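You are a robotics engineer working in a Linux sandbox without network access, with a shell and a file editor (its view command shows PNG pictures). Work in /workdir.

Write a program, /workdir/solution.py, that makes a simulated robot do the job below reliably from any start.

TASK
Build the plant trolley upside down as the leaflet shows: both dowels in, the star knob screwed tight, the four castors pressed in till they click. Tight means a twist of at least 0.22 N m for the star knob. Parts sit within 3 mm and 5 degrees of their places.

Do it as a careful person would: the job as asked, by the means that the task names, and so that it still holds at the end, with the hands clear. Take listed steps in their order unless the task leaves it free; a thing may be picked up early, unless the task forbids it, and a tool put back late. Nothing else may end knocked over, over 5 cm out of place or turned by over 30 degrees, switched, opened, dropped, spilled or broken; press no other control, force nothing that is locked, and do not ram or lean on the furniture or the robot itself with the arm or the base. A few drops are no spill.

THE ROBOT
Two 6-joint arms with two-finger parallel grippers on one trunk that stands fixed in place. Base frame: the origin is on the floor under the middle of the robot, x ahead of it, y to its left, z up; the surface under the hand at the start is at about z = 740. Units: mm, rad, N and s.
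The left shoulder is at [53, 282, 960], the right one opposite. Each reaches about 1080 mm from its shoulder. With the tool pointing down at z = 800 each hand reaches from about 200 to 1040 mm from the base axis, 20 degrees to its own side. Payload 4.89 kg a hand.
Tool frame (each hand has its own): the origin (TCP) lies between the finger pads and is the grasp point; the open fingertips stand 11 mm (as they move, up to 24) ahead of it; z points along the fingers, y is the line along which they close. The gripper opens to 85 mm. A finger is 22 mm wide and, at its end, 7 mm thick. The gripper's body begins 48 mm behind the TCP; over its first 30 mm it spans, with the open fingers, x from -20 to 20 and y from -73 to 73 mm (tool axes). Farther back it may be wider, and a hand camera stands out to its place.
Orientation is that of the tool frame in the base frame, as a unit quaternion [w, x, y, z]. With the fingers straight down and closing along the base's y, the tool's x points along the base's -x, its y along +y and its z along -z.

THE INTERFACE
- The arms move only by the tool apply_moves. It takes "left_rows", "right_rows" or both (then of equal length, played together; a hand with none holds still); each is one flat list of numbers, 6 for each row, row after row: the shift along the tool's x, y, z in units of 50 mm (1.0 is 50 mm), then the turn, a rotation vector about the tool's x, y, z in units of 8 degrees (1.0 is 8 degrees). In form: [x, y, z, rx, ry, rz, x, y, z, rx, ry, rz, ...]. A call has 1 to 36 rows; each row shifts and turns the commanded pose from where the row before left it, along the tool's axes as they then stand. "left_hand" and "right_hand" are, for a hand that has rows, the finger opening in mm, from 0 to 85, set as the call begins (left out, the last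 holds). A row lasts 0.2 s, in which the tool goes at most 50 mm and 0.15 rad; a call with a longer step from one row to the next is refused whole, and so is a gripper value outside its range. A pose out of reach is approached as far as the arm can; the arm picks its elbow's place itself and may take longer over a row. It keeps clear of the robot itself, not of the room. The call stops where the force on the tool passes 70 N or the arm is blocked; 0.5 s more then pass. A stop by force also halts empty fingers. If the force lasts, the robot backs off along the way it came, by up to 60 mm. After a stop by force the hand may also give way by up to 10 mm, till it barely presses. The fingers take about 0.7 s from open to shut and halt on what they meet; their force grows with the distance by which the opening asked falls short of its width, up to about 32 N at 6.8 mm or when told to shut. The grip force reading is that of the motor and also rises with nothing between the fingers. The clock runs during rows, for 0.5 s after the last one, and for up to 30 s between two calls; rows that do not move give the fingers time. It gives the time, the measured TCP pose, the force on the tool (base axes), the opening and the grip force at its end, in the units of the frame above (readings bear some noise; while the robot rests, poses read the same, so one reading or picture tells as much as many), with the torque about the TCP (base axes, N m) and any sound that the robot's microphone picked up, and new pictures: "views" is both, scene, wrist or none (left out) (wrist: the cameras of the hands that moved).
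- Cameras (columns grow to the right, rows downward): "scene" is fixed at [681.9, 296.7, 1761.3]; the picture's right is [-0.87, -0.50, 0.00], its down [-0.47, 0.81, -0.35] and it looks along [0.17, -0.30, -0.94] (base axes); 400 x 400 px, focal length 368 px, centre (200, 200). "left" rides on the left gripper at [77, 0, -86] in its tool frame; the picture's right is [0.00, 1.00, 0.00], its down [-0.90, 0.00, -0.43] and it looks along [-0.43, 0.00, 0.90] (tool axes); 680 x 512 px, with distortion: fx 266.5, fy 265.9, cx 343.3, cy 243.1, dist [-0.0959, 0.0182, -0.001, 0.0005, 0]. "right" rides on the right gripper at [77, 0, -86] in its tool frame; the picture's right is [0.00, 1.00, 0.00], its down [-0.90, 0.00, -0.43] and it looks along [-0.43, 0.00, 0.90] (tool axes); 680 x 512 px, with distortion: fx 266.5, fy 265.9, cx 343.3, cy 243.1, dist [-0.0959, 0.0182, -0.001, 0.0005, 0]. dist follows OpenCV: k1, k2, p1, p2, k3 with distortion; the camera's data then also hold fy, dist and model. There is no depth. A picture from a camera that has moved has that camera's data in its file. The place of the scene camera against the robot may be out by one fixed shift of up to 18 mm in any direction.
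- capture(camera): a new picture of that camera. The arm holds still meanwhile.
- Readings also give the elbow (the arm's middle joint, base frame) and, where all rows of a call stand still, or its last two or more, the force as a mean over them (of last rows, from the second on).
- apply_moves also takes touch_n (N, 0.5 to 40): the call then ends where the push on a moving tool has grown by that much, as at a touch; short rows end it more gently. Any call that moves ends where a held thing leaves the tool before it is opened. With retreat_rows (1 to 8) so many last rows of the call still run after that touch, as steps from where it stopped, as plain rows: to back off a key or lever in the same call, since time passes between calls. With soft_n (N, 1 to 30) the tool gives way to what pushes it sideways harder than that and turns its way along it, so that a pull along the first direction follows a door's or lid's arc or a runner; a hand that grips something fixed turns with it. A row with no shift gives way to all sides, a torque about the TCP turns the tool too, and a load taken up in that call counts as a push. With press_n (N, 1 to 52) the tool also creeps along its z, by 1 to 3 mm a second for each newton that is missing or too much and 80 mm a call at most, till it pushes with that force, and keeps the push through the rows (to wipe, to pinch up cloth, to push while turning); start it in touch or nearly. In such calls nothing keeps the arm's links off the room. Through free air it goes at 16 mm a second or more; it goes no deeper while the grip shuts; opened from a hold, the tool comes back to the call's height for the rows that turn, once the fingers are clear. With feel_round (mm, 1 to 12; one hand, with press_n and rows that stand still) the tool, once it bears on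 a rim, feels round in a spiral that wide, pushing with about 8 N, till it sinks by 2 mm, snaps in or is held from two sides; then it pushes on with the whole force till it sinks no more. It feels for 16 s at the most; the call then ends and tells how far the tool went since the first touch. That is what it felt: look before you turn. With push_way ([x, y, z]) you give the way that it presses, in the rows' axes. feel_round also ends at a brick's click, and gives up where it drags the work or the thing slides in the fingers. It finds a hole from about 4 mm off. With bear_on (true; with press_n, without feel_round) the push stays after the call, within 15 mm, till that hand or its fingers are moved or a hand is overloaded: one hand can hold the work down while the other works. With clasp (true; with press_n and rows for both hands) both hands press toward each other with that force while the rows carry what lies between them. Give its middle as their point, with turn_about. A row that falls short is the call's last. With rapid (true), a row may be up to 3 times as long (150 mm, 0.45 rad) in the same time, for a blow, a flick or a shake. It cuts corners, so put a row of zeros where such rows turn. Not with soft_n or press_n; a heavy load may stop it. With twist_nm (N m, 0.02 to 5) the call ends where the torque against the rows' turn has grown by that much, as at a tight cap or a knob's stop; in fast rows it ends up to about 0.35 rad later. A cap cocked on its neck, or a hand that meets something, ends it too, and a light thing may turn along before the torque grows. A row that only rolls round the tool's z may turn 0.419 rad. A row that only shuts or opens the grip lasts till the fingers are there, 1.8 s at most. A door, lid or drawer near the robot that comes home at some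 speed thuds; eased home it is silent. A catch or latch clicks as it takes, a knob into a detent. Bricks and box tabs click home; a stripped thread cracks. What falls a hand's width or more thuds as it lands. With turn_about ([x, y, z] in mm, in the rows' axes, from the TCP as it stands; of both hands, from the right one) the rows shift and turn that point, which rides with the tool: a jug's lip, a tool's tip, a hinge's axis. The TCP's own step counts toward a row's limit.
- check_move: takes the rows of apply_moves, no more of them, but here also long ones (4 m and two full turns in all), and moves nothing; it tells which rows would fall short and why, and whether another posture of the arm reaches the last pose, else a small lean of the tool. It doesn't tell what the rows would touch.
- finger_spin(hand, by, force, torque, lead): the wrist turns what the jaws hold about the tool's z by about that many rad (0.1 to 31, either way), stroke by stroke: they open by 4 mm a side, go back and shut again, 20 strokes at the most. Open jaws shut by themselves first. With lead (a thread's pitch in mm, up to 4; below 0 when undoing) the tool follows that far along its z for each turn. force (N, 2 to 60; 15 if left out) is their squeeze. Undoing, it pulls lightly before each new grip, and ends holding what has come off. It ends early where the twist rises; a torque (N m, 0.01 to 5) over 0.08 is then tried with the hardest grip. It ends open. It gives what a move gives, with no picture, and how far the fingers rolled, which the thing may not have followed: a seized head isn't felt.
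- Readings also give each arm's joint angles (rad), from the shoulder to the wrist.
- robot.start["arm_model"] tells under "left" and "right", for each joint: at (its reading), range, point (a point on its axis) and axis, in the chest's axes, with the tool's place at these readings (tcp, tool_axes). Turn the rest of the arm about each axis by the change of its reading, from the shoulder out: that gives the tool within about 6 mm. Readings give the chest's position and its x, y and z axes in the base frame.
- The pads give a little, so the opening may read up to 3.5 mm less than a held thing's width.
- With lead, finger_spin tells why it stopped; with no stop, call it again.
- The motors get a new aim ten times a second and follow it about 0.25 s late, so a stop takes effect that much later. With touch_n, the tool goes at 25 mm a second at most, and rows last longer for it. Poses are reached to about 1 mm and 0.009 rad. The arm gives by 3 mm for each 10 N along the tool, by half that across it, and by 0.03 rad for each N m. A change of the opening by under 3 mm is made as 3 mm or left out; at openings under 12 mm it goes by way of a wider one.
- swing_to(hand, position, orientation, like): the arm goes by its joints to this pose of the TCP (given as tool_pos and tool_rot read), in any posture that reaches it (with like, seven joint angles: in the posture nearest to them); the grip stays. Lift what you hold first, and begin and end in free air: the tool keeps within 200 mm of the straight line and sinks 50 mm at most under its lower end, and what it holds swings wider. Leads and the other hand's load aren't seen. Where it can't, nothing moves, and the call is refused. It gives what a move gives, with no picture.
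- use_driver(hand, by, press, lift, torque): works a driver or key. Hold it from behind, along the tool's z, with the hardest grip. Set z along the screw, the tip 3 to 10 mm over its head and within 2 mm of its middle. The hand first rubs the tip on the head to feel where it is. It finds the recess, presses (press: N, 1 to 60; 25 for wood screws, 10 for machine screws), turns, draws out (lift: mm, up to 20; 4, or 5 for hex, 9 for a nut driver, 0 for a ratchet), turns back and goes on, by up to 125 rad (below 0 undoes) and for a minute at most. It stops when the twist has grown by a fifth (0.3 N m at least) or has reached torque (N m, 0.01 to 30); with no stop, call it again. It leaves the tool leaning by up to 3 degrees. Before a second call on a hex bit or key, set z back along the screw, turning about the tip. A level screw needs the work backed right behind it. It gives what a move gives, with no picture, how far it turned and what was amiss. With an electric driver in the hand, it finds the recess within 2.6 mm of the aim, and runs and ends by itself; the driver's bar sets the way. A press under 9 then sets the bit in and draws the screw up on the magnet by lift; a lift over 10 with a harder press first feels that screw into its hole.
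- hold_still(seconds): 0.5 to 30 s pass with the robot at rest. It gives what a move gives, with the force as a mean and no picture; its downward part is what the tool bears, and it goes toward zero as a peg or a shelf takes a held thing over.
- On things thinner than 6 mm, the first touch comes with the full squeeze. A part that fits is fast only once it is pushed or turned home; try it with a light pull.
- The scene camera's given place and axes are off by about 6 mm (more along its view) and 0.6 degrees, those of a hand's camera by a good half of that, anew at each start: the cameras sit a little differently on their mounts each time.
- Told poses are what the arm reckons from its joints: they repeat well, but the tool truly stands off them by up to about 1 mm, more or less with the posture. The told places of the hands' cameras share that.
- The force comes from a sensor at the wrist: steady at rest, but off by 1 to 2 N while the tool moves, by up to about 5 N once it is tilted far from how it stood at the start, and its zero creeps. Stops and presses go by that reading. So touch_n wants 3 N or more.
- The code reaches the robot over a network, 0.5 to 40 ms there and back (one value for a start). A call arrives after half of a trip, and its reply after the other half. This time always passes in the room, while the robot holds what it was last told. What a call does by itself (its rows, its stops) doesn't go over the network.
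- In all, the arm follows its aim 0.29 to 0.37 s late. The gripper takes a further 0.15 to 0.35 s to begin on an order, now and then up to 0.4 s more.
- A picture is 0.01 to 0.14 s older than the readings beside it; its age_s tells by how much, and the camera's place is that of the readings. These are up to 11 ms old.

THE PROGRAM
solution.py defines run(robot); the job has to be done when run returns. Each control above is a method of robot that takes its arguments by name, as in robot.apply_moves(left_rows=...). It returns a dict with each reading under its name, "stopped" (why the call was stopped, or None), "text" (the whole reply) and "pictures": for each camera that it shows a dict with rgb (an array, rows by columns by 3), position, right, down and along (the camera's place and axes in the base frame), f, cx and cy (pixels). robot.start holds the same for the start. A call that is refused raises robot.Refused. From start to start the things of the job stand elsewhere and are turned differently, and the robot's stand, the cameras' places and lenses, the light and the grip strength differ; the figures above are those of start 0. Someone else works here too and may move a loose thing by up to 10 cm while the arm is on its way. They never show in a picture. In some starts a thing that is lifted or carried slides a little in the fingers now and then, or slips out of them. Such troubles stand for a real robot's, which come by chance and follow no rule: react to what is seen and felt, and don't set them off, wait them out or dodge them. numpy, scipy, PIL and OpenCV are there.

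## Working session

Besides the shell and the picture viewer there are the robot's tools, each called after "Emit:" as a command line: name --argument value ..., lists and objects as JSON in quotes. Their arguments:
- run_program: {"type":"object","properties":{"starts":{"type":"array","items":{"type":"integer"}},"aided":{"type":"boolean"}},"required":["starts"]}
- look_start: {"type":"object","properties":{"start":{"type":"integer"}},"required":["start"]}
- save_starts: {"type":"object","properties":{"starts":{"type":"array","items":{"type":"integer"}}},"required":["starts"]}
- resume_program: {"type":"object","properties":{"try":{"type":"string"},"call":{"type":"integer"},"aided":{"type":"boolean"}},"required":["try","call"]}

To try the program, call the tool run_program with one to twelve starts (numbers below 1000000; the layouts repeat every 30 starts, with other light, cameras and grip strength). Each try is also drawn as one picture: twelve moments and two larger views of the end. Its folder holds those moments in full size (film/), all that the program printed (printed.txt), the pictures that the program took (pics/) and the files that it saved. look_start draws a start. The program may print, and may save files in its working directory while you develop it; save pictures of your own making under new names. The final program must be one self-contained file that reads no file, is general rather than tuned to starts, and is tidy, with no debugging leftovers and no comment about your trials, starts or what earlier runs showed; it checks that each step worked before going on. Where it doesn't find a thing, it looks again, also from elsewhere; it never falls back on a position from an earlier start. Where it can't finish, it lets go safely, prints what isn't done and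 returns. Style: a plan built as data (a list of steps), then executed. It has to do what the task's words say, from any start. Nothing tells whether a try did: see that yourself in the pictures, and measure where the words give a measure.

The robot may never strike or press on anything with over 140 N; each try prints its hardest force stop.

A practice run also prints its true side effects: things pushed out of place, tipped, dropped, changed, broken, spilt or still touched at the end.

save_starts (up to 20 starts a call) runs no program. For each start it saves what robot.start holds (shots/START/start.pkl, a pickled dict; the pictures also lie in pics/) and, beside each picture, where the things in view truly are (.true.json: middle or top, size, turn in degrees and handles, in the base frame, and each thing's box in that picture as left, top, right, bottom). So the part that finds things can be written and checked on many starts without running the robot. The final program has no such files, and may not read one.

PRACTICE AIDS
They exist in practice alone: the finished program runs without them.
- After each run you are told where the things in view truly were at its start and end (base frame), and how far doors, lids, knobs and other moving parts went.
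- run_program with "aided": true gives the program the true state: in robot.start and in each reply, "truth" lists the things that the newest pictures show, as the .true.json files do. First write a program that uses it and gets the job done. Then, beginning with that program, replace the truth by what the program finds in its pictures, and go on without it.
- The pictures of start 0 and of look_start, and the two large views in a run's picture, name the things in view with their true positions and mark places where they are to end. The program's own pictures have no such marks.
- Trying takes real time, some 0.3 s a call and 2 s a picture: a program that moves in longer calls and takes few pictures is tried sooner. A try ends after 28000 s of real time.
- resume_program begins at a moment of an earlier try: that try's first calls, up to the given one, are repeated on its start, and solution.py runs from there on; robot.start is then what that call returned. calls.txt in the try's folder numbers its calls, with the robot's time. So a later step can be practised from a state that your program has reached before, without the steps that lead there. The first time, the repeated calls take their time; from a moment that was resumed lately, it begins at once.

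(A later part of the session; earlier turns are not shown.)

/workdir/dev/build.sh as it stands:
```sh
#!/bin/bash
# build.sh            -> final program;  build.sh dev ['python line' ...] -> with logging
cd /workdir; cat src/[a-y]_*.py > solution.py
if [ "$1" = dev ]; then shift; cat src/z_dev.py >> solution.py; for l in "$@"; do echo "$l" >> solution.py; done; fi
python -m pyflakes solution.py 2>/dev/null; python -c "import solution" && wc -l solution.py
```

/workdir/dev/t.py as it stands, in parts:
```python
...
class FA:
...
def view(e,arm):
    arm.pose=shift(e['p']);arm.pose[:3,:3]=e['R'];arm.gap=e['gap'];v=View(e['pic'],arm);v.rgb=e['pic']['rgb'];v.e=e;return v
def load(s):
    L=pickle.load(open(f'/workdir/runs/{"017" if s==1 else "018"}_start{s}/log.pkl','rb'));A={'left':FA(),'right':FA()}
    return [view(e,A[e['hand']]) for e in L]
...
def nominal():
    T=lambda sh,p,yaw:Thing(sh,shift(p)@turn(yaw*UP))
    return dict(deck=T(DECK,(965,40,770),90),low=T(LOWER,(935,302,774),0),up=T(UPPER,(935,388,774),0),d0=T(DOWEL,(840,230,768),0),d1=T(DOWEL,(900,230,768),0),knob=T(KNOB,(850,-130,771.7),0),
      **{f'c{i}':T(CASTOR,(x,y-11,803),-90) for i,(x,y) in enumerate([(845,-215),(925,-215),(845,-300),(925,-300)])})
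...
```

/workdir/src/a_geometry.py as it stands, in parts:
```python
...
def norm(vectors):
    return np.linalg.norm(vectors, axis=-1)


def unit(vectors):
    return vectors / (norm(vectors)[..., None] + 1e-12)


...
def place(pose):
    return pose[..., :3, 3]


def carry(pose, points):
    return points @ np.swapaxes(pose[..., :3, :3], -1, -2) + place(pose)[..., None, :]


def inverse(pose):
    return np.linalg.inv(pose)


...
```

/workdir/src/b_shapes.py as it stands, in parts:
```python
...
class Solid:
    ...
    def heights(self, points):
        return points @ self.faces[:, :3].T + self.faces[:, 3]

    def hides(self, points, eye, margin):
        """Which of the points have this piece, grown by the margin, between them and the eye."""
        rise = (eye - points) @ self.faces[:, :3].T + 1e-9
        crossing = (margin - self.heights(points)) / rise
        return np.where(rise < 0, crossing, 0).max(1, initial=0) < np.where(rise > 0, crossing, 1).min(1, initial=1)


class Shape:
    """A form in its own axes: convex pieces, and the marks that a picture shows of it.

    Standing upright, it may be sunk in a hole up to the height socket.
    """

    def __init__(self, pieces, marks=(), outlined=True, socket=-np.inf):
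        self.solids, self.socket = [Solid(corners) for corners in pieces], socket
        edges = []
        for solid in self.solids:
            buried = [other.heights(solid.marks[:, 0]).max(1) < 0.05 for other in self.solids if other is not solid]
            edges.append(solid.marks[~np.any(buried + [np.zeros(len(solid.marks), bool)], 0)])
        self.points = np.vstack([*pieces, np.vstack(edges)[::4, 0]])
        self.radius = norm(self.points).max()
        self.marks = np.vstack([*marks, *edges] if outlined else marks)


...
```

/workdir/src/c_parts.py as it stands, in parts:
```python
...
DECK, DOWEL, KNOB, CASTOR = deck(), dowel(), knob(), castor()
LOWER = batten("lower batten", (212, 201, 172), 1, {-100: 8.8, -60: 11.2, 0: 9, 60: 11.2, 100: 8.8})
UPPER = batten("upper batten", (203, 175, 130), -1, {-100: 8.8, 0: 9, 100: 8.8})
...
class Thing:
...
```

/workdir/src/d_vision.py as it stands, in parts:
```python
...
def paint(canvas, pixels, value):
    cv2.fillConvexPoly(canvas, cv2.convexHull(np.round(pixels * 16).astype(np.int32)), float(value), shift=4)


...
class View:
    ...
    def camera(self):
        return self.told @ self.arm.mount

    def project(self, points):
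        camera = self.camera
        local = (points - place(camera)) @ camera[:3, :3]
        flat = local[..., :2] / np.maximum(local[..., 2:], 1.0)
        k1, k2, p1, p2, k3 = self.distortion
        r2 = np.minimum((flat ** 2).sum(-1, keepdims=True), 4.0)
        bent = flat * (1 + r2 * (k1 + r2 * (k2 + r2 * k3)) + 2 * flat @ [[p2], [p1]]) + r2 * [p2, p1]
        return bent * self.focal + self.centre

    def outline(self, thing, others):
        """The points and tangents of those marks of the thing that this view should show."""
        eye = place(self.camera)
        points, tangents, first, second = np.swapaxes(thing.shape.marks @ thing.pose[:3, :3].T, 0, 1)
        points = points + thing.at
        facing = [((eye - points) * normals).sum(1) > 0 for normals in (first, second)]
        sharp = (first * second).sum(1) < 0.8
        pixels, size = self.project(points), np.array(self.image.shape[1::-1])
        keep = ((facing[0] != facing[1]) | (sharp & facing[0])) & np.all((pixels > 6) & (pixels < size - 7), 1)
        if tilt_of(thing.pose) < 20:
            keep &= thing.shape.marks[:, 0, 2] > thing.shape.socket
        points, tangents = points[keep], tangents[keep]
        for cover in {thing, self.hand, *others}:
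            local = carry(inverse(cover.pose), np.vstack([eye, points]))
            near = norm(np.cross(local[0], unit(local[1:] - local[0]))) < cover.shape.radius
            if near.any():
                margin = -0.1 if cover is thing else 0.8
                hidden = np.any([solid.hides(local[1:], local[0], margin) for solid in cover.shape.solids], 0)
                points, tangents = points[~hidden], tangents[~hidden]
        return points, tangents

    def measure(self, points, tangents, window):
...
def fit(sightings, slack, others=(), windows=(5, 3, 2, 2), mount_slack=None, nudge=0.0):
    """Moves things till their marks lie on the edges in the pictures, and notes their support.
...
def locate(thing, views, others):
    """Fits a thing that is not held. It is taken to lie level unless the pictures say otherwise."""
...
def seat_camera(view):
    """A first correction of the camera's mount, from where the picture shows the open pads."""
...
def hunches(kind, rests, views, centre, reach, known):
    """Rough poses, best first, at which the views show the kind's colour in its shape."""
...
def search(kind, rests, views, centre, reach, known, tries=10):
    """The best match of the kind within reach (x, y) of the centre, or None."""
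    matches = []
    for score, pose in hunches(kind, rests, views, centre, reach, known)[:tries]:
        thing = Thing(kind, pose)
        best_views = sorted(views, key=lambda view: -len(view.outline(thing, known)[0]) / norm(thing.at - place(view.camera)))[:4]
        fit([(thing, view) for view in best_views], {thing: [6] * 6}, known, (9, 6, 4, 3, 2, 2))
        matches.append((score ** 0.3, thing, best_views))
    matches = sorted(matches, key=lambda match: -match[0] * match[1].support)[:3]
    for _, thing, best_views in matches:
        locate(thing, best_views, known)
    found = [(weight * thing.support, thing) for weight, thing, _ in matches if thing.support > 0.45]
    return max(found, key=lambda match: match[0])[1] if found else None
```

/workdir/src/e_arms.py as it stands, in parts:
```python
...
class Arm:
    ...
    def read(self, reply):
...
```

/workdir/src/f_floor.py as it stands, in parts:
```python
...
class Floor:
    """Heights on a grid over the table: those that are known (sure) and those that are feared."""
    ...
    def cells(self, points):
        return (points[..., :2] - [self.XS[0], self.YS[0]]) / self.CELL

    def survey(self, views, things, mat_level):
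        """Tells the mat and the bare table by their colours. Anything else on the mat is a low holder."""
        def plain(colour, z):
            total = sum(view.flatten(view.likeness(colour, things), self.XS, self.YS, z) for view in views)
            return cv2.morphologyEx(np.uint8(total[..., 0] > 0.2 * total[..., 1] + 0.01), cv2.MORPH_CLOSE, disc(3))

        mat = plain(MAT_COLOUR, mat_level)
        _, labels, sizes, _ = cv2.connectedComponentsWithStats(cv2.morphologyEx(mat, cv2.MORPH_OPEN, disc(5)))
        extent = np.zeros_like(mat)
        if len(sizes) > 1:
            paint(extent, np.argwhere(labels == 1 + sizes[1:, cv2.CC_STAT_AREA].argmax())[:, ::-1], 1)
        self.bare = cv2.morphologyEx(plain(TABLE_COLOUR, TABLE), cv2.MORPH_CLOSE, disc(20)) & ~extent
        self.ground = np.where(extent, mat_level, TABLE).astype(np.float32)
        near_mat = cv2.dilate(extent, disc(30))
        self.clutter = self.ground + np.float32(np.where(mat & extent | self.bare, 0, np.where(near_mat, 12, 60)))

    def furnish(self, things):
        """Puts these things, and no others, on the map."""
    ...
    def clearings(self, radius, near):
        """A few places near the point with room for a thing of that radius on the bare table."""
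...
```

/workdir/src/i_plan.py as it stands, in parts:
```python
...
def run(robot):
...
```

Emit:
run_program --starts '[10,11]' --aided true

```text
start 10: the program ran to its end; ended at 52 s after 24 calls; force stops 0; side effects: none; picture: runs/020_start10/film.png
truly, at the start (base frame, mm): lower batten middle [935.0, 302.0, 774.0], turned 0.0 degrees; upper batten middle [935.0, 388.0, 774.0], turned 0.0 degrees; locating dowel middle [840.0, 230.0, 768.0], turned -90.0 degrees; locating dowel middle [900.0, 230.0, 768.0], turned -90.0 degrees; star knob middle [850.0, -130.0, 766.0], turned 0.0 degrees; stem castor middle [845.0, -224.0, 790.0], turned -90.0 degrees; stem castor middle [845.0, -309.0, 790.0], turned -90.0 degrees; stem castor middle [925.0, -224.0, 790.0], turned -90.0 degrees; stem castor middle [925.0, -309.0, 790.0], turned -90.0 degrees; seat cover middle [962.0, -519.0, 798.0], its own corners [[832.0, -636.0, 799.0], [1080.0, -641.0, 799.0], [1087.0, -409.0, 799.0], [839.0, -404.0, 799.0]], 100% lying open; stool seat board middle [960.0, -520.0, 789.0], turned 0.0 degrees
truly, at the end (base frame, mm): lower batten middle [935.0, 302.0, 774.0], turned 0.0 degrees; upper batten middle [935.0, 388.0, 774.0], turned 0.0 degrees; locating dowel middle [840.0, 230.0, 768.0], turned -90.0 degrees; locating dowel middle [900.0, 230.0, 768.0], turned -90.0 degrees; star knob middle [850.0, -130.0, 766.0], turned 0.0 degrees; stem castor middle [845.0, -224.0, 790.0], turned -90.0 degrees; stem castor middle [845.0, -309.0, 790.0], turned -90.0 degrees; stem castor middle [925.0, -224.0, 790.0], turned -90.0 degrees; stem castor middle [925.0, -309.0, 790.0], turned -90.0 degrees; trolley kit board middle [965.0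, 40.0, 756.0], turned -90.0 degrees; trolley deck middle [965.0, 40.0, 776.0], turned -90.0 degrees
truly, parts that move: island right top drawer slides from 0 (shut) to 351 (open) mm: 0 at the start, 0 to 0 on the way, 0 at the end
  mount left [-2.24, 2.53, 5.02, 0.07, -0.04, -0.02]
  mount right [1.38, 3.51, 3.98, 0.16, 0.06, 0.22]
  found deck [965.3  38.8 768.6] 89.9 0.0 0.89
  found dowel [840.6 230.4 765.8] 0.6 0.0 0.76
  found dowel [900.8 230.4 765.6] -0.1 0.0 0.76
  found lower batten [936.  302.7 771.3] -0.1 0.0 0.87
  found upper batten [936.2 388.9 771.1] -0.1 0.0 0.87
  found star knob [ 850.3 -129.8  769. ] -0.1 0.0 0.75
  found castor [ 924.7 -312.1  802.2] -91.1 0.0 0.73
  found castor [ 844.9 -312.1  802.3] -89.8 0.0 0.7
  found castor [ 924.8 -227.   802.2] -90.4 0.0 0.73
  found castor [ 845.  -226.9  801.9] -90.0 0.0 0.69
  missing [] views 11 cpu 87
calls 24 views 11 cpu 87

start 11: the program ran to its end; ended at 51 s after 24 calls; force stops 0; side effects: none; picture: runs/020_start11/film.png
truly, at the start (base frame, mm): lower batten middle [935.0, 302.0, 774.0], turned 0.0 degrees; upper batten middle [935.0, 388.0, 774.0], turned 0.0 degrees; locating dowel middle [840.0, 230.0, 768.0], turned -90.0 degrees; locating dowel middle [900.0, 230.0, 768.0], turned -90.0 degrees; star knob middle [850.0, -130.0, 766.0], turned 0.0 degrees; stem castor middle [845.0, -224.0, 790.0], turned -90.0 degrees; stem castor middle [845.0, -309.0, 790.0], turned -90.0 degrees; stem castor middle [925.0, -224.0, 790.0], turned -90.0 degrees; stem castor middle [925.0, -309.0, 790.0], turned -90.0 degrees
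truly, at the end (base frame, mm): lower batten middle [935.0, 302.0, 774.0], turned 0.0 degrees; upper batten middle [935.0, 388.0, 774.0], turned 0.0 degrees; locating dowel middle [840.0, 230.0, 768.0], turned -90.0 degrees; locating dowel middle [900.0, 230.0, 768.0], turned -90.0 degrees; star knob middle [850.0, -130.0, 766.0], turned 0.0 degrees; stem castor middle [845.0, -224.0, 790.0], turned -90.0 degrees; stem castor middle [845.0, -309.0, 790.0], turned -90.0 degrees; stem castor middle [925.0, -224.0, 790.0], turned -90.0 degrees; stem castor middle [925.0, -309.0, 790.0], turned -90.0 degrees; trolley kit board middle [965.0, 40.0, 756.0], turned -90.0 degrees; trolley deck middle [965.0, 40.0, 776.0], turned -90.0 degrees
truly, parts that move: island right top drawer slides from 0 (shut) to 351 (open) mm: 0 at the start, 0 to 0 on the way, 0 at the end
  mount left [2.01, -0.97, -0.8, -0.12, -0.17, -0.23]
  mount right [-5.35, 0.76, 1.94, 0.06, 0.29, 0.29]
  found deck [965.3  40.3 769.6] 89.9 0.0 0.86
  found dowel [841.  229.5 769. ] 1.2 0.0 0.73
  found lower batten [936.2 301.7 774.8] 0.0 0.1 0.83
  found upper batten [936.  387.9 775. ] 0.1 0.1 0.87
  found star knob [ 850.7 -130.6  772.4] -0.1 0.0 0.8
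  found castor [ 925.  -226.3  803.9] -90.7 0.0 0.74
  found castor [ 924.9 -311.1  803.7] -91.3 0.0 0.7
  found castor [ 845.3 -226.2  803.4] -90.1 0.0 0.68
  found castor [ 845.2 -311.2  803. ] -89.9 0.0 0.68
  found dowel [900.9 229.5 769.2] 0.9 0.0 0.72
  missing [] views 11 cpu 97
calls 24 views 11 cpu 97
```

```bash
cd /workdir; cat >> dev/t.py <<'EOF'
KINDS={k.name:k for k in (DECK,DOWEL,LOWER,UPPER,KNOB,CASTOR)}
def load2(run,idx=None,final_mount=True):
    L=pickle.load(open(glob.glob(f'/workdir/runs/{run}/log.pkl')[0],'rb'));A={'left':FA(),'right':FA()};out={}
    for e in L: A[e['hand']].mount=e['mount']
    for i,e in enumerate(L):
        if idx is None or i in idx:
            e['pic']['rgb']=cv2.imdecode(e['pic']['rgb'],1);v=view(e,A[e['hand']]);v.things=[Thing(KINDS[n],p) for n,p in e['things']];out[i]=v
    return out
EOF
cat > dev/q.py <<'EOF'
exec(open('/workdir/dev/t.py').read())
import cProfile,pstats
ims=[]
for run in('020_start10','020_start11'):
    V=list(load2(run).values());N=list(nominal().values())
    f=Floor();t=time.time();f.survey(V[1:],N,755);print(time.time()-t);f.furnish(N)
    im=cv2.applyColorMap(np.uint8(np.clip((f.feared-735)*2.8,0,255)),cv2.COLORMAP_JET)
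    for r in(55,160):
        for p in f.clearings(r,np.array([720,0,960])):print(r,p);cv2.circle(im,tuple(f.cells(p)[::-1].astype(int)),4,(255,255,255),-1 if r<100 else 1)
    ims.append(im[::-1,::-1][:400])
top=np.hstack(ims)
row=[cv2.resize(v.rgb[:,:,::-1],(240,181),interpolation=cv2.INTER_AREA) for v in V]+[np.zeros((181,240,3),np.uint8)]
cv2.imwrite('/tmp/m.png',np.vstack([top,np.hstack(row[:6]),np.hstack(row[6:12])]))
def go():
    known=[N[0]]
    for k in(DOWEL,LOWER,KNOB,CASTOR): known.append(search(k,k.rests[:1],V[1:],N[0].at,(300,520),known))
    seat_camera(V[1])
cProfile.run('go()','/tmp/p');pstats.Stats('/tmp/p').sort_stats('cumtime').print_stats(16)
EOF
rm -f /tmp/m.png; python dev/q.py | cut -c1-150
```

```text
2.050386667251587
55 [720.   0. 740.]
55 [620.   -2.5 740. ]
55 [ 717.5 -100.   740. ]
55 [717.5 100.  740. ]
160 [ 680.  -197.5  740. ]
1.63334059715271
55 [720.   0. 740.]
55 [620.   -2.5 740. ]
55 [ 717.5 -100.   740. ]
55 [717.5 100.  740. ]
160 [ 680. -205.  740.]
Sun Dec 27 14:20:31 2026    /tmp/p

         6312289 function calls (6306889 primitive calls) in 32.422 seconds

   Ordered by: cumulative time
   List reduced from 229 to 16 due to restriction <16>

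   ncalls  tottime  percall  cumtime  percall filename:lineno(function)
        1    0.000    0.000   32.422   32.422 {built-in method builtins.exec}
        1    0.000    0.000   32.422   32.422 <string>:1(<module>)
        1    0.000    0.000   32.422   32.422 /workdir/dev/q.py:14(go)
        4    0.002    0.001   30.026    7.506 <string>:544(search)
      563    0.411    0.001   19.323    0.034 <string>:421(fit)
       12    0.001    0.000   13.509    1.126 <string>:482(locate)
     6332    1.891    0.000   12.905    0.002 <string>:358(outline)
        4    0.031    0.008   12.396    3.099 <string>:515(hunches)
       12    0.007    0.001   11.699    0.975 <string>:465(refine)
       28    0.017    0.001    7.349    0.262 <string>:521(plane)
      591    0.086    0.000    7.343    0.012 {built-in method builtins.sum}
      308    0.005    0.000    7.256    0.024 <string>:523(<genexpr>)
    24186    5.962    0.000    7.253    0.000 <string>:349(project)
      280    0.064    0.000    7.251    0.026 <string>:409(flatten)
    74037    2.371    0.000    5.257    0.000 <string>:136(hides)
   297912    4.559    0.000    4.559    0.000 {method 'reduce' of 'numpy.ufunc' objects}
```

View /tmp/m.png

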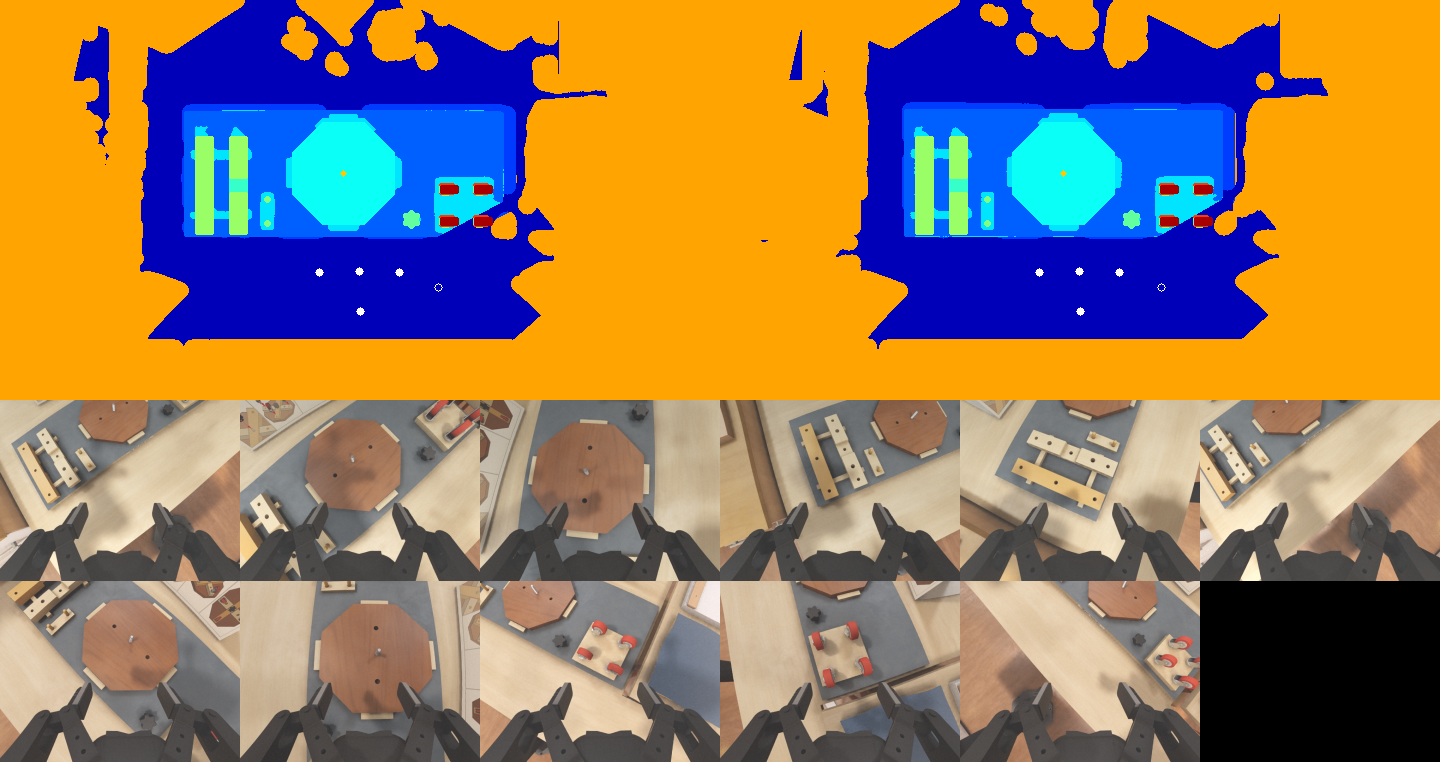

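```bash
cd /workdir; cat > dev/sub.py <<'EOF'
def sub(f,a,b,n=1):
    f='/workdir/src/'+f;s=open(f).read(); assert a in s,(f,a); open(f,'w').write(s.replace(a,b,n))
def between(f,a,b,new):
    f='/workdir/src/'+f;s=open(f).read();i=s.index(a);j=s.index(b,i) if b else len(s);open(f,'w').write(s[:i]+new+s[j:])
EOF
python - <<'EOF'
from dev.sub import *
between('d_vision.py',"        local = (points - place(camera))","    def outline",'''        x, y, z = np.moveaxis((points - place(camera)) @ camera[:3, :3], -1, 0)
        x, y = x / np.maximum(z, 1.0), y / np.maximum(z, 1.0)
        k1, k2, p1, p2, k3 = self.distortion
        r2 = np.minimum(x * x + y * y, 4.0)
        scale = 1 + r2 * (k1 + r2 * (k2 + r2 * k3)) + 2 * (p2 * x + p1 * y)
        return np.stack([x * scale + p2 * r2, y * scale + p1 * r2], -1) * self.focal + self.centre

''')
sub('d_vision.py',"""            local = carry(inverse(cover.pose), np.vstack([eye, points]))
            near = norm(np.cross(local[0], unit(local[1:] - local[0]))) < cover.shape.radius
            if near.any():
                margin = -0.1 if cover is thing else 0.8
                hidden = np.any([solid.hides(local[1:], local[0], margin) for solid in cover.shape.solids], 0)
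                points, tangents = points[~hidden], tangents[~hidden]
        return points, tangents
""","""            offset = cover.at - eye
            near = np.flatnonzero(offset @ offset - (rays @ offset) ** 2 < cover.shape.radius ** 2)
            if len(near):
                local = carry(inverse(cover.pose), np.vstack([eye, points[near]]))
                margin = -0.1 if cover is thing else 0.8
                shown[near] &= ~np.any([solid.hides(local[1:], local[0], margin) for solid in cover.shape.solids], 0)
        return points[shown], tangents[shown]
""")
sub('d_vision.py',"""        points, tangents = points[keep], tangents[keep]
""","""        points, tangents = points[keep], tangents[keep]
        rays, shown = unit(points - eye), np.ones(len(points), bool)
""")
between('b_shapes.py',"        rise = (eye - points)","\n\nclass Shape",'''        heights = self.heights(points)
        rise = self.heights(eye[None]) - heights + 1e-9
        crossing = (margin - heights) / rise
        return np.where(rise < 0, crossing, 0).max(0, initial=0) < np.where(rise > 0, crossing, 1).min(0, initial=1)
''')
sub('b_shapes.py',"return points @ self.faces[:, :3].T + self.faces[:, 3]","return self.faces[:, :3] @ points.T + self.faces[:, 3:]")
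sub('b_shapes.py',"other.heights(solid.marks[:, 0]).max(1)","other.heights(solid.marks[:, 0]).max(0)")
between('d_vision.py',"    matches = []\n",None,'''    matches, best = [], 0.0
    for score, pose in hunches(kind, rests, views, centre, reach, known)[:tries]:
        thing, weight = Thing(kind, pose), score ** 0.3
        if 0.8 * weight < best:
            break
        best_views = sorted(views, key=lambda view: -len(view.outline(thing, known)[0]) / norm(thing.at - place(view.camera)))[:4]
        fit([(thing, view) for view in best_views], {thing: [6] * 6}, known, (9, 6, 4, 3, 2, 2))
        matches.append((weight, thing, best_views))
        best = max(best, weight * thing.support)
    found = []
    for weight, thing, best_views in sorted(matches, key=lambda match: -match[0] * match[1].support)[:3]:
        if thing.support > 0.25 and weight * thing.support > 0.7 * best:
            locate(thing, best_views, known)
            found += [(weight * thing.support, thing)] * int(thing.support > 0.45)
    return max(found, key=lambda match: match[0])[1] if found else None
''')
sub('f_floor.py',"""            paint(extent, np.argwhere(labels == 1 + sizes[1:, cv2.CC_STAT_AREA].argmax())[:, ::-1], 1)
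""","""            largest = np.uint8(labels == 1 + sizes[1:, cv2.CC_STAT_AREA].argmax())
            paint(extent, cv2.boxPoints(cv2.minAreaRect(cv2.findNonZero(largest))), 1)
""")
EOF
python dev/q.py | cut -c1-150 | tail -18; dev/build.sh dev
```

```text
        1    0.000    0.000   21.601   21.601 {built-in method builtins.exec}
        1    0.000    0.000   21.601   21.601 <string>:1(<module>)
        1    0.000    0.000   21.601   21.601 /workdir/dev/q.py:14(go)
        4    0.002    0.001   18.967    4.742 <string>:546(search)
        4    0.038    0.010   11.101    2.775 <string>:517(hunches)
      457    0.283    0.001   10.214    0.022 <string>:423(fit)
        6    0.000    0.000    5.821    0.970 <string>:484(locate)
     3988    1.249    0.000    5.400    0.001 <string>:359(outline)
       28    0.016    0.001    5.188    0.185 <string>:523(plane)
      485    0.086    0.000    5.178    0.011 {built-in method builtins.sum}
        6    0.003    0.001    5.117    0.853 <string>:467(refine)
      308    0.005    0.000    5.093    0.017 <string>:525(<genexpr>)
      280    0.050    0.000    5.087    0.018 <string>:411(flatten)
    15854    4.070    0.000    5.011    0.000 <string>:350(project)
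      518    4.273    0.008    4.273    0.008 {filter2D}
     3662    0.870    0.000    3.236    0.001 <string>:381(measure)


1294 solution.py
```

Emit:
run_program --starts '[10]' --aided true

```text
start 10: the program ran to its end; ended at 1230 s after 467 calls; force stops 0; side effects: none; picture: runs/021_start10/film.png
truly, at the start (base frame, mm): lower batten middle [935.0, 302.0, 774.0], turned 0.0 degrees; upper batten middle [935.0, 388.0, 774.0], turned 0.0 degrees; locating dowel middle [840.0, 230.0, 768.0], turned -90.0 degrees; locating dowel middle [900.0, 230.0, 768.0], turned -90.0 degrees; star knob middle [850.0, -130.0, 766.0], turned 0.0 degrees; stem castor middle [845.0, -224.0, 790.0], turned -90.0 degrees; stem castor middle [845.0, -309.0, 790.0], turned -90.0 degrees; stem castor middle [925.0, -224.0, 790.0], turned -90.0 degrees; stem castor middle [925.0, -309.0, 790.0], turned -90.0 degrees; seat cover middle [962.0, -519.0, 798.0], its own corners [[832.0, -636.0, 799.0], [1080.0, -641.0, 799.0], [1087.0, -409.0, 799.0], [839.0, -404.0, 799.0]], 100% lying open; stool seat board middle [960.0, -520.0, 789.0], turned 0.0 degrees
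truly, at the end (base frame, mm): lower batten middle [966.0, 38.0, 779.0], turned -91.0 degrees; upper batten middle [966.0, 38.0, 779.0], turned -1.0 degrees; locating dowel middle [967.0, 99.0, 773.0], turned -99.0 degrees; locating dowel middle [965.0, -22.0, 773.0], turned -126.0 degrees; star knob middle [966.0, 39.0, 801.0], turned 87.0 degrees; stem castor middle [845.0, -224.0, 790.0], turned -90.0 degrees; stem castor middle [845.0, -309.0, 790.0], turned -90.0 degrees; stem castor middle [925.0, -224.0, 790.0], turned -90.0 degrees; stem castor middle [925.0, -309.0, 790.0], turned -90.0 degrees; seat cover middle [962.0, -519.0, 798.0], its own corners [[832.0, -636.0, 799.0], [1080.0, -641.0, 799.0], [1087.0, -409.0, 799.0], [839.0, -404.0, 799.0]], 100% lying open; stool seat board middle [960.0, -520.0, 789.0], turned 0.0 degrees
truly, parts that move: island right top drawer slides from 0 (shut) to 351 (open) mm: 0 at the start, 0 to 0 on the way, 0 at the end
7
  found lower batten [961.9  39.2 791.3] -90.3 0.2 0.9
  found upper batten [962.   38.9 791.1] -0.4 0.2 0.95
  found castor [ 924.3 -311.9  802.9] -91.1 0.0 0.71
  found castor [ 844.7 -311.9  802.3] -89.9 0.0 0.69
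  found castor [ 924.6 -226.9  802.4] -91.6 0.0 0.72
  found castor [ 844.8 -226.9  802.4] -90.3 0.0 0.69
  missing ['star knob'] views 136 cpu 310
screw the star knob tight: no star knob is to be seen
  [443 1166s] r jaws=None p[ 623.1 -459.4 1030.8] e[2.9 0.5 0.9] er[ 0.1  0.  -0. ] F[ 0.4 -0.9  0.8] gap 85.0 spare 339 roll 147  
  [444 1169s] l jaws=85 p[679.4 219.4 950.3] e[ 0.1 -0.5 -2.2] er[ 0.1 -0.5  0. ] F[ 0.4 -0.1 -0.9] gap 85.0 spare 368 roll 147  
  [454 1189s] l jaws=85 p[616.3 176.1 928.9] e[-0.4 -0.4 -2.8] er[ 0.1 -0.3  0.1] F[ 0.9 -0.3 -0.5] gap 85.0 spare 419 roll 147  
  [456 1192s] l jaws=None p[ 618.8  459.2 1026.6] e[-1.4 -0.9 -3.3] er[-0.  -0.5  0.1] F[ 0.5 -0.2 -0.5] gap 85.0 spare 367 roll 147  
  [457 1196s] r jaws=85 p[847.5  48.  889. ] e[ 2.7  0.6 -0.3] er[-0.   0.1 -0.1] F[ 0.  -0.4  1.6] gap 85.0 spare 95 roll 152  
  [459 1199s] r jaws=85 p[846.   64.5 855.6] e[2.5 0.3 0.3] er[-0.3 -0.3  0. ] F[ 0.9 -1.4  1.3] gap 85.0 spare 8 roll 100  
  [461 1204s] r jaws=85 p[ 795.  -207.9  922.5] e[3.  0.7 0.5] er[ 0.1 -0.1  0.1] F[-0.1 -0.6  2. ] gap 85.0 spare 237 roll 150  
  [463 1207s] r jaws=85 p[ 864.6 -166.   888.4] e[2.9 1.  0.3] er[-0.1  0.  -0.2] F[-0.2 -2.9  1.2] gap 85.0 spare 73 roll 96  
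  [465 1210s] r jaws=85 p[591.3 -14.3 931.3] e[3.1 0.6 0.8] er[ 0.  -0.2  0.1] F[ 0.5 -0.7  1.9] gap 85.0 spare 327 roll 149  
  mount left [-0.87, 1.27, 2.3, -0.11, -0.13, -0.26]
  mount right [1.28, 3.36, 3.96, 0.11, 0.04, 0.22]
  found deck [966.6  37.6 768.9] 89.2 0.0 0.96
  found dowel [963.1 101.6 787.6] -52.3 0.2 0.73
  found dowel [961.5 -20.1 788.3] -51.0 0.2 0.7
  found lower batten [961.2  39.3 793.3] -90.2 0.2 0.9
  found upper batten [961.3  39.  793.1] -0.3 0.2 0.95
  found castor [ 924.3 -311.9  802.9] -91.1 0.0 0.71
  found castor [ 844.7 -311.9  802.3] -89.9 0.0 0.69
  found castor [ 924.6 -226.9  802.4] -91.6 0.0 0.72
  found castor [ 844.8 -226.9  802.4] -90.3 0.0 0.69
  missing ['star knob'] views 147 cpu 336
screw the star knob tight: no star knob is to be seen
stopped: it failed too often; not done: screw the star knob tight, press in the castors
  [467 1230s] r jaws=None p[ 623.3 -459.3 1030.8] e[3.1 0.6 0.9] er[-0.2  0.  -0.2] F[ 0.8 -0.8  1.3] gap 85.0 spare 339 roll 146  
calls 467 views 147 cpu 336
```

```bash
cd /workdir; grep -v "jaws=85\|jaws=None" runs/021_start10/printed.txt | sed -n '13,130p' | cut -c1-210
```

```text
  missing [] views 11 cpu 54
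PLAN dowel [840.8 229.8 767.2] left cost 0.00 w 10 slant 0.0 | az -41 lean 35 cam 0.6 spare 243 roll 141 -> [965.2  98.9 771.6] az -50 lean 35 cam 0.6 spare 80 roll 141 
  v12 located dowel at [840.7 230.2 768.5] yaw -40.8 tilt 0.0 sup 0.73 | err [0.7 0.2 0.5] true yaw -90.0 tilt 0
  [35 100s] l jaws=0 p[835.1 235.4 795.7] e[0.3 0.1 0.1] er[-0.3 -0.1 -0. ] F[ 0.  -0.4 -0.4] gap 10.1 spare 244 roll 141  
  v13 hold d[ 0.5 -0.  -1.7  0.   0.4  0. ] dowel at [935.5 133.5 808.7] yaw -49.9 tilt 0.6 sup 0.58 | err [0.5 0.5 1.7] true yaw -99.0 tilt 2
  v13 work d[0.3 1.8 0.9] deck at [965.5  40.7 769.5] yaw 90.2 tilt 0.1 sup 0.88 | err [ 0.5  0.7 -0.5] true yaw -90.0 tilt 0
  v14 hold d[ 0.5 -0.   0.2  0.   0.1  0. ] dowel at [965.4 100.5 788.8] yaw -49.9 tilt 0.4 sup 0.49 | err [0.4 0.5 1.8] true yaw -99.0 tilt 1
  v14 work d[-0.  -0.1  0.2] deck at [965.4  40.6 769.7] yaw 90.1 tilt 0.1 sup 0.87 | err [ 0.4  0.6 -0.3] true yaw -90.0 tilt 0
  [45 112s] l touch_n=6 p[960.5 106.1 800.6] e[0. 0. 0.] er[-0.  0.  0.] F[0.9 0.1 0.5] gap 9.8 spare 80 roll 141 stopped in row 8 (left hand): the force on the tool changed by as much 
  [46 124s] l press_n=8 p[958.7 107.7 799.6] e[0. 0. 0.] er[-0.  0.  0.] F[ 1.4 -2.2  0.4] gap 9.8 spare 84 roll 140 stopped in row 5 (left hand): it sank and bears again, or is held from 
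  [47 125s] l  p[958.5 107.8 799.5] e[-0.2  0.1  5.9] er[-0.1 -0.4  0. ] F[ 0.4 -2.1  8.8] gap 9.8 spare 85 roll 140  
  [48 126s] l  p[958.6 107.7 799.4] e[-0.1  0.   7.4] er[-0.1 -0.4  0. ] F[-0.9 -0.7 11.4] gap 9.8 spare 85 roll 140  
  v16 located dowel at [964.4 101.3 773.1] yaw -50.7 tilt 0.0 sup 0.73 | err [0.4 0.3 0.1] true yaw -97.0 tilt 0
PLAN dowel [901.  230.3 767.4] left cost 0.01 w 10 slant 0.0 | az -30 lean 35 cam 0.6 spare 192 roll 153 -> [965.6 -19.4 772.8] az -45 lean 35 cam 0.6 spare 44 roll 154 
  v18 located dowel at [900.7 230.4 768.6] yaw -29.9 tilt 0.0 sup 0.78 | err [0.7 0.4 0.6] true yaw -90.0 tilt 0
  [65 153s] l jaws=0 p[893.9 233.5 795.9] e[ 0.  -0.8  0.2] er[-0.1 -0.1  0.1] F[0.1 0.  0.3] gap 10.1 spare 193 roll 154  
put in the dowels: the dowel slipped out of the fingers
PLAN dowel [908.3 173.3 768. ] left cost 0.03 w 10 slant 0.0 | az -40 lean 35 cam 0.6 spare 165 roll 147 -> [965.6 -19.4 772.8] az -50 lean 35 cam 0.6 spare 40 roll 149 
  v22 located dowel at [908.2 173.  768.5] yaw -39.9 tilt 0.0 sup 0.74 | err [0.2 1.  0.5] true yaw -113.0 tilt 0
  [80 180s] l jaws=0 p[902.1 178.4 795.8] e[-0.1  0.4  0.2] er[-0.2  0.1 -0.1] F[-0.1  0.1 -0.4] gap 9.8 spare 165 roll 147  
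  v23 hold d[ 0.1 -0.  -1.4  0.  -0.1  0. ] dowel at [935.9  14.9 809.6] yaw -49.7 tilt 0.2 sup 0.60 | err [-0.1  0.9  2.6] true yaw -124.0 tilt 1 <<<<
  v23 work d[-0.3  0.7 -0. ] deck at [965.1  41.4 769.7] yaw 91.3 tilt 0.1 sup 0.82 | err [ 0.1  0.4 -0.3] true yaw -89.0 tilt 0
  v24 hold d[ 0.4  0.   0.2 -0.   0.  -0. ] dowel at [966.9 -18.8 789.1] yaw -48.7 tilt 0.2 sup 0.53 | err [-0.1  0.2  3.1] true yaw -123.0 tilt 0 <<<<
  v24 work d[-0.1 -0.2  0.1] deck at [965.   41.2 769.7] yaw 91.3 tilt 0.1 sup 0.92 | err [ 0.   0.2 -0.3] true yaw -89.0 tilt 0
  [88 190s] l touch_n=6 p[961.3 -12.7 802.1] e[0. 0. 0.] er[-0. -0.  0.] F[0.6 0.  0. ] gap 9.8 spare 42 roll 150 stopped in row 8 (left hand): the force on the tool changed by as much 
  [89 200s] l press_n=8 p[959.4 -14.9 801.2] e[0. 0. 0.] er[ 0. -0. -0.] F[-0.4  1.6  1. ] gap 9.8 spare 44 roll 149 stopped in row 5 (left hand): it sank and bears again, or is held from 
  [90 201s] l  p[959.7 -14.7 801. ] e[0.3 0.2 5.8] er[-0.3 -0.4 -0. ] F[-1.6  1.2  8.3] gap 9.8 spare 45 roll 149  
  [91 202s] l  p[959.8 -14.6 800.9] e[0.4 0.3 7.4] er[-0.3 -0.4 -0.2] F[-1.9  1.1  9.8] gap 9.8 spare 44 roll 149  
  v26 located dowel at [966.1 -20.4 774. ] yaw -49.4 tilt 0.0 sup 0.70 | err [0.1 0.6 1. ] true yaw -124.0 tilt 0
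done: put in the dowels
PLAN lower batten [935.9 302.5 773.3] left cost 0.72 w 40 slant -12 | az -12 lean 40 cam 0.6 spare 227 roll 168 -> [965.   41.2 778.7] az -89 lean 40 cam 0.6 spare 10 roll 95 
  v28 located lower batten at [935.3 302.5 773.7] yaw 0.2 tilt 0.0 sup 0.91 | err [ 0.3  0.5 -0.3] true yaw 0.0 tilt 0
  [107 227s] l jaws=0 p[886.1 302.5 793.5] e[-0.2  0.2  1.5] er[-0.2 -0.1  0. ] F[-0.9 -1.4  2.7] gap 40.2 spare 228 roll 168  
  v29 hold d[-0.4 -0.3 -0.7  0.1  0.  -0.3] lower batten at [963.9  87.2 832.3] yaw -88.3 tilt 0.3 sup 0.80 | err [0.9 0.2 0.3] true yaw -88.0 tilt 1
  v29 work d[ 0.1 -1.2  0. ] deck at [965.1  40.  769.8] yaw 91.4 tilt 0.1 sup 0.94 | err [ 1.1  1.  -0.2] true yaw -89.0 tilt 0
  v30 hold d[-0.  -0.  -0.2  0.   0.   0. ] lower batten at [964.1  40.2 813.5] yaw -88.7 tilt 0.3 sup 0.84 | err [0.1 1.2 0.5] true yaw -89.0 tilt 1
  v30 work d[-0.1 -0.3 -0.1] deck at [965.1  39.8 769.7] yaw 91.4 tilt 0.1 sup 0.94 | err [ 1.1  0.8 -0.3] true yaw -89.0 tilt 0
  [117 242s] l touch_n=6 p[963.5  87.8 798.4] e[0. 0. 0.] er[-0. -0.  0.] F[1.4 0.8 0.3] gap 40.2 spare 7 roll 95 stopped in row 13 (left hand): the force on the tool changed by as muc 
  [118 244s] l  p[963.4  87.8 798.3] e[-0.1  0.   5.9] er[-0.   0.   0.1] F[ 1.  -0.3  9.8] gap 40.2 spare 7 roll 95  
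  [119 245s] l  p[963.4  87.8 798.3] e[-0.1  0.   7.5] er[-0.2  0.   0.1] F[ 0.  -0.6 11.7] gap 40.2 spare 7 roll 95  
  v32 located lower batten at [964.4  39.9 778.9] yaw -88.6 tilt 0.0 sup 0.91 | err [ 0.4  0.9 -0.1] true yaw -89.0 tilt 0
done: lay the lower batten over stud and dowels
PLAN upper batten [935.5 388.7 774. ] left cost 0.60 w 40 slant 18 | az 18 lean 40 cam 0.6 spare 223 roll -170 -> [964.4  39.9 778.9] az 1 lean 40 cam 0.6 spare 107 roll -164 
  v34 located upper batten at [935.5 388.2 773.9] yaw 0.2 tilt 0.0 sup 0.96 | err [ 0.5  0.2 -0.1] true yaw 0.0 tilt 0
  [135 274s] l jaws=0 p[886.5 388.4 794. ] e[-0.   0.3  1.8] er[ 0.2 -0.3 -0.1] F[-2.  -0.8  2.6] gap 40.2 spare 223 roll -170  
  v35 hold d[-0.5  0.1 -0.6 -0.1 -5.5  0.1] upper batten at [916.3  38.7 825.4] yaw 1.2 tilt 5.6 sup 0.58 | err [-3.7 -0.3  0.4] true yaw 1.0 tilt 5 <<<<
  v35 work d[-0.4 -0.5  0.1] lower batten at [964.   39.3 779. ] yaw -88.6 tilt 0.0 sup 0.92 | err [ 0.   0.3 -0. ] true yaw -89.0 tilt 0
  v36 hold d[ 2.1  0.1  3.4  0.   0.9 -0. ] upper batten at [967.9  39.7 811.2] yaw 1.2 tilt 0.9 sup 0.91 | err [ 0.9 -0.3 -0.8] true yaw 1.0 tilt 1
  v36 work d[ 0.1 -0.3 -0.1] lower batten at [964.1  39.  778.9] yaw -88.7 tilt 0.1 sup 0.90 | err [ 0.1  0.  -0.1] true yaw -89.0 tilt 0
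  [144 288s] l touch_n=6 p[912.6  37.8 799.3] e[ 0.5 -0.3  1.4] er[ 0.2 -0.1 -0. ] F[-0.9 -2.  -0.9] gap 40.2 spare 116 roll -165  
  [145 289s] l  p[912.5  37.7 799.2] e[ 0.4 -0.4  5.9] er[ 0.2 -0.5 -0. ] F[-1.9 -1.4  8.2] gap 40.2 spare 117 roll -165  
  [146 290s] l  p[912.5  37.7 799.1] e[ 0.4 -0.4  7.4] er[ 0.2 -0.6 -0. ] F[-2.4 -1.  10.4] gap 40.2 spare 117 roll -165  
  v38 located upper batten at [964.3  38.8 778.7] yaw 1.3 tilt 0.0 sup 0.95 | err [ 0.3 -0.2 -0.3] true yaw 1.0 tilt 0
done: lay the upper batten across it
PLAN star knob [ 850.2 -130.6  770.2] left cost 0.64 w 35.5 slant 0.0 | az -60 lean 45 cam 0.7 spare 101 roll 149 -> [965.   39.7 804.4] az -27 lean 45 cam 0.7 spare 98 roll 170 
  v40 located star knob at [ 850.2 -129.2  772.5] yaw -59.8 tilt 0.0 sup 0.73 | err [0.2 0.8 1.3] true yaw 0.0 tilt 0
  [164 323s] l jaws=0 p[ 846.  -120.4  783.1] e[0.5 0.7 0.6] er[-0.  -0.1 -0.2] F[ 0.  -0.5 -0.5] gap 35.5 spare 102 roll 149  
  v41 hold d[-0.5  0.1  1.4  0.   0.1 -0. ] star knob at [926.5  59.4 837.4] yaw -27.0 tilt 0.3 sup 0.79 | err [ 0.5  0.4 -0.8] true yaw 33.0 tilt 0
  v41 work d[-0.7 -0.2 -0.2] deck at [964.4  39.6 769.5] yaw 91.4 tilt 0.1 sup 0.89 | err [ 0.4  0.6 -0.5] true yaw -89.0 tilt 0
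  v42 hold d[-0.4  0.1  0.3  0.   0.1 -0. ] star knob at [964.9  39.8 818.7] yaw -26.9 tilt 0.3 sup 0.78 | err [-0.1 -0.2 -1.5] true yaw 33.0 tilt 0
  v42 work d[-0.  -0.2  0.1] deck at [964.4  39.4 769.5] yaw 91.4 tilt 0.1 sup 0.92 | err [ 0.4  0.4 -0.5] true yaw -89.0 tilt 0
  [174 335s] l touch_n=6 p[955.3  44.7 823.5] e[0. 0. 0.] er[-0.  0. -0.] F[ 0.5 -1.4  0.4] gap 35.5 spare 100 roll 170 stopped in row 5 (left hand): the force on the tool changed by as much 
  [175 338s] l  p[963.9  50.2 823.4] e[-0.1  0.1  4.1] er[-0.1  0.  -0. ] F[ 3.9 -0.3  4.3] gap 35.5 spare 10 roll 100  
  [176 339s] l  p[963.9  50.2 823.4] e[-0.1  0.1  0.1] er[ 0.   0.2 -0.1] F[ 2.6  0.  -1.4] gap 35.5 spare 9 roll 100  
  [177 341s] l  p[964.   49.6 825.3] e[-0.  -0.5 -2. ] er[ 0.3  0.1 -0. ] F[ 0.6  0.4 -9.7] gap 35.5 spare 9 roll 100  
  [178 342s] l  p[964.3  49.8 823.6] e[ 0.3 -0.3  0.3] er[-0.   0.1  0. ] F[ 1.1  2.  -5.2] gap 35.5 spare 9 roll 100  
  [236 596s] l jaws=0 twist_nm=0.45 p[960.8  40.5 837.3] e[0. 0. 0.] er[-0.  0.  0.] F[ 0.5  0.2 -0.9] gap 0.0 spare 88 roll 156 stopped in row 8 (left hand): the held thing left the tool; the comman 
screw the star knob tight: the star knob does not come tight
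the star knob slipped out of the fingers
PLAN star knob [809.6  35.8 749.2] left cost 11.85 w 40.5 slant 0.0 | az -0 lean 29 cam 0.5 spare 187 roll -162 -> [742.5  97.5 758.1] az 50 lean 60 cam 0.9 spare 189 roll -105 LAY DOWN
  v46 located star knob at [811.6  35.7 742.7] yaw 89.3 tilt 90.0 sup 0.32 | err [-159.6   -3.2  -58.3] true yaw 87.0 tilt 0 <<<<
screw the star knob tight: the star knob is not where it was
PLAN star knob [ 795.7 -158.2  808.2] left cost 4.81 w 40.5 slant 0.0 | az 6 lean 48 cam -0.7 spare 98 roll 27 -> [620.    2.5 756.7] az -150 lean 60 cam 0.9 spare 74 roll 25 LAY DOWN
  v50 located star knob at [ 788.4 -156.6  813.3] yaw 91.4 tilt 90.0 sup 0.07 | err [-172.4 -195.5   12.3] true yaw 87.0 tilt 0 <<<<
screw the star knob tight: the star knob is not where it was
PLAN star knob [ 895.5 -334.8  766.6] right cost 36.92 w 40.5 slant 0.0 | az 21 lean 53 cam 0.1 spare 247 roll 118 -> [720.    0.  758.1] az 130 lean 30 cam -0.5 spare 114 roll 120 LAY DOWN
  v54 located star knob at [ 892.8 -336.1  771.1] yaw 179.8 tilt 90.0 sup 0.12 | err [ -73.2 -380.3  -29.9] true yaw 87.0 tilt 0 <<<<
screw the star knob tight: the star knob is not where it was
  mount left [-0.77, 1.61, 2.22, 0.06, -0.13, -0.22]
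  mount right [1.59, 3.24, 4.11, 0.14, 0.03, 0.25]
  found deck [966.6  37.4 768.9] 134.1 0.0 0.64
  found dowel [923.7  82.9 774.4] -7.9 0.1 0.73
  found dowel [1007.7   -5.2  775.2] -6.6 0.1 0.7
  found lower batten [965.9  37.1 780.1] -45.8 0.1 0.9
  found upper batten [966.2  37.  779.9] 44.1 0.1 0.95
  found castor [ 924.3 -311.9  802.9] -91.1 0.0 0.71
  found castor [ 844.7 -311.9  802.3] -89.9 0.0 0.69
  found castor [ 924.6 -226.9  802.4] -91.6 0.0 0.72
  found castor [ 844.8 -226.9  802.4] -90.3 0.0 0.69
  missing ['star knob'] views 70 cpu 139
screw the star knob tight: no star knob is to be seen
  mount left [-0.77, 1.64, 2.41, -0.01, -0.15, -0.21]
  mount right [1.3, 3.51, 3.93, 0.2, 0.1, 0.22]
  found deck [966.6  37.4 769. ] 89.2 0.0 0.81
  found dowel [967.8 100.2 776.3] -52.8 0.1 0.73
  found dowel [965.1 -21.5 777. ] -51.5 0.1 0.7
  found lower batten [965.3  37.9 782. ] -90.7 0.1 0.9
  found upper batten [965.5  37.6 781.8] -0.8 0.1 0.95
  found castor [ 924.3 -311.9  802.9] -91.1 0.0 0.71
  found castor [ 844.7 -311.9  802.3] -89.9 0.0 0.69
  found castor [ 924.6 -226.9  802.4] -91.6 0.0 0.72
  found castor [ 844.8 -226.9  802.4] -90.3 0.0 0.69
  missing ['star knob'] views 81 cpu 166
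screw the star knob tight: no star knob is to be seen
  mount left [-0.71, 1.44, 2.5, -0.01, -0.19, -0.19]
  mount right [1.46, 3.52, 3.87, 0.19, 0.1, 0.25]
  found deck [966.6  37.2 769.1] 89.2 0.0 0.81
  found dowel [966.9 100.4 778.1] -52.6 0.1 0.73
  found dowel [964.5 -21.3 778.9] -51.4 0.1 0.7
  found lower batten [964.6  38.2 783.9] -90.6 0.2 0.9
  found upper batten [964.7  37.9 783.7] -0.7 0.1 0.95
  found castor [ 924.3 -311.9  802.9] -91.1 0.0 0.71
  found castor [ 844.7 -311.9  802.3] -89.9 0.0 0.69
  found castor [ 924.6 -226.9  802.4] -91.6 0.0 0.72
  found castor [ 844.8 -226.9  802.4] -90.3 0.0 0.69
  missing ['star knob'] views 92 cpu 195
screw the star knob tight: no star knob is to be seen
  mount left [-0.66, 1.7, 2.39, 0.03, -0.13, -0.17]
```

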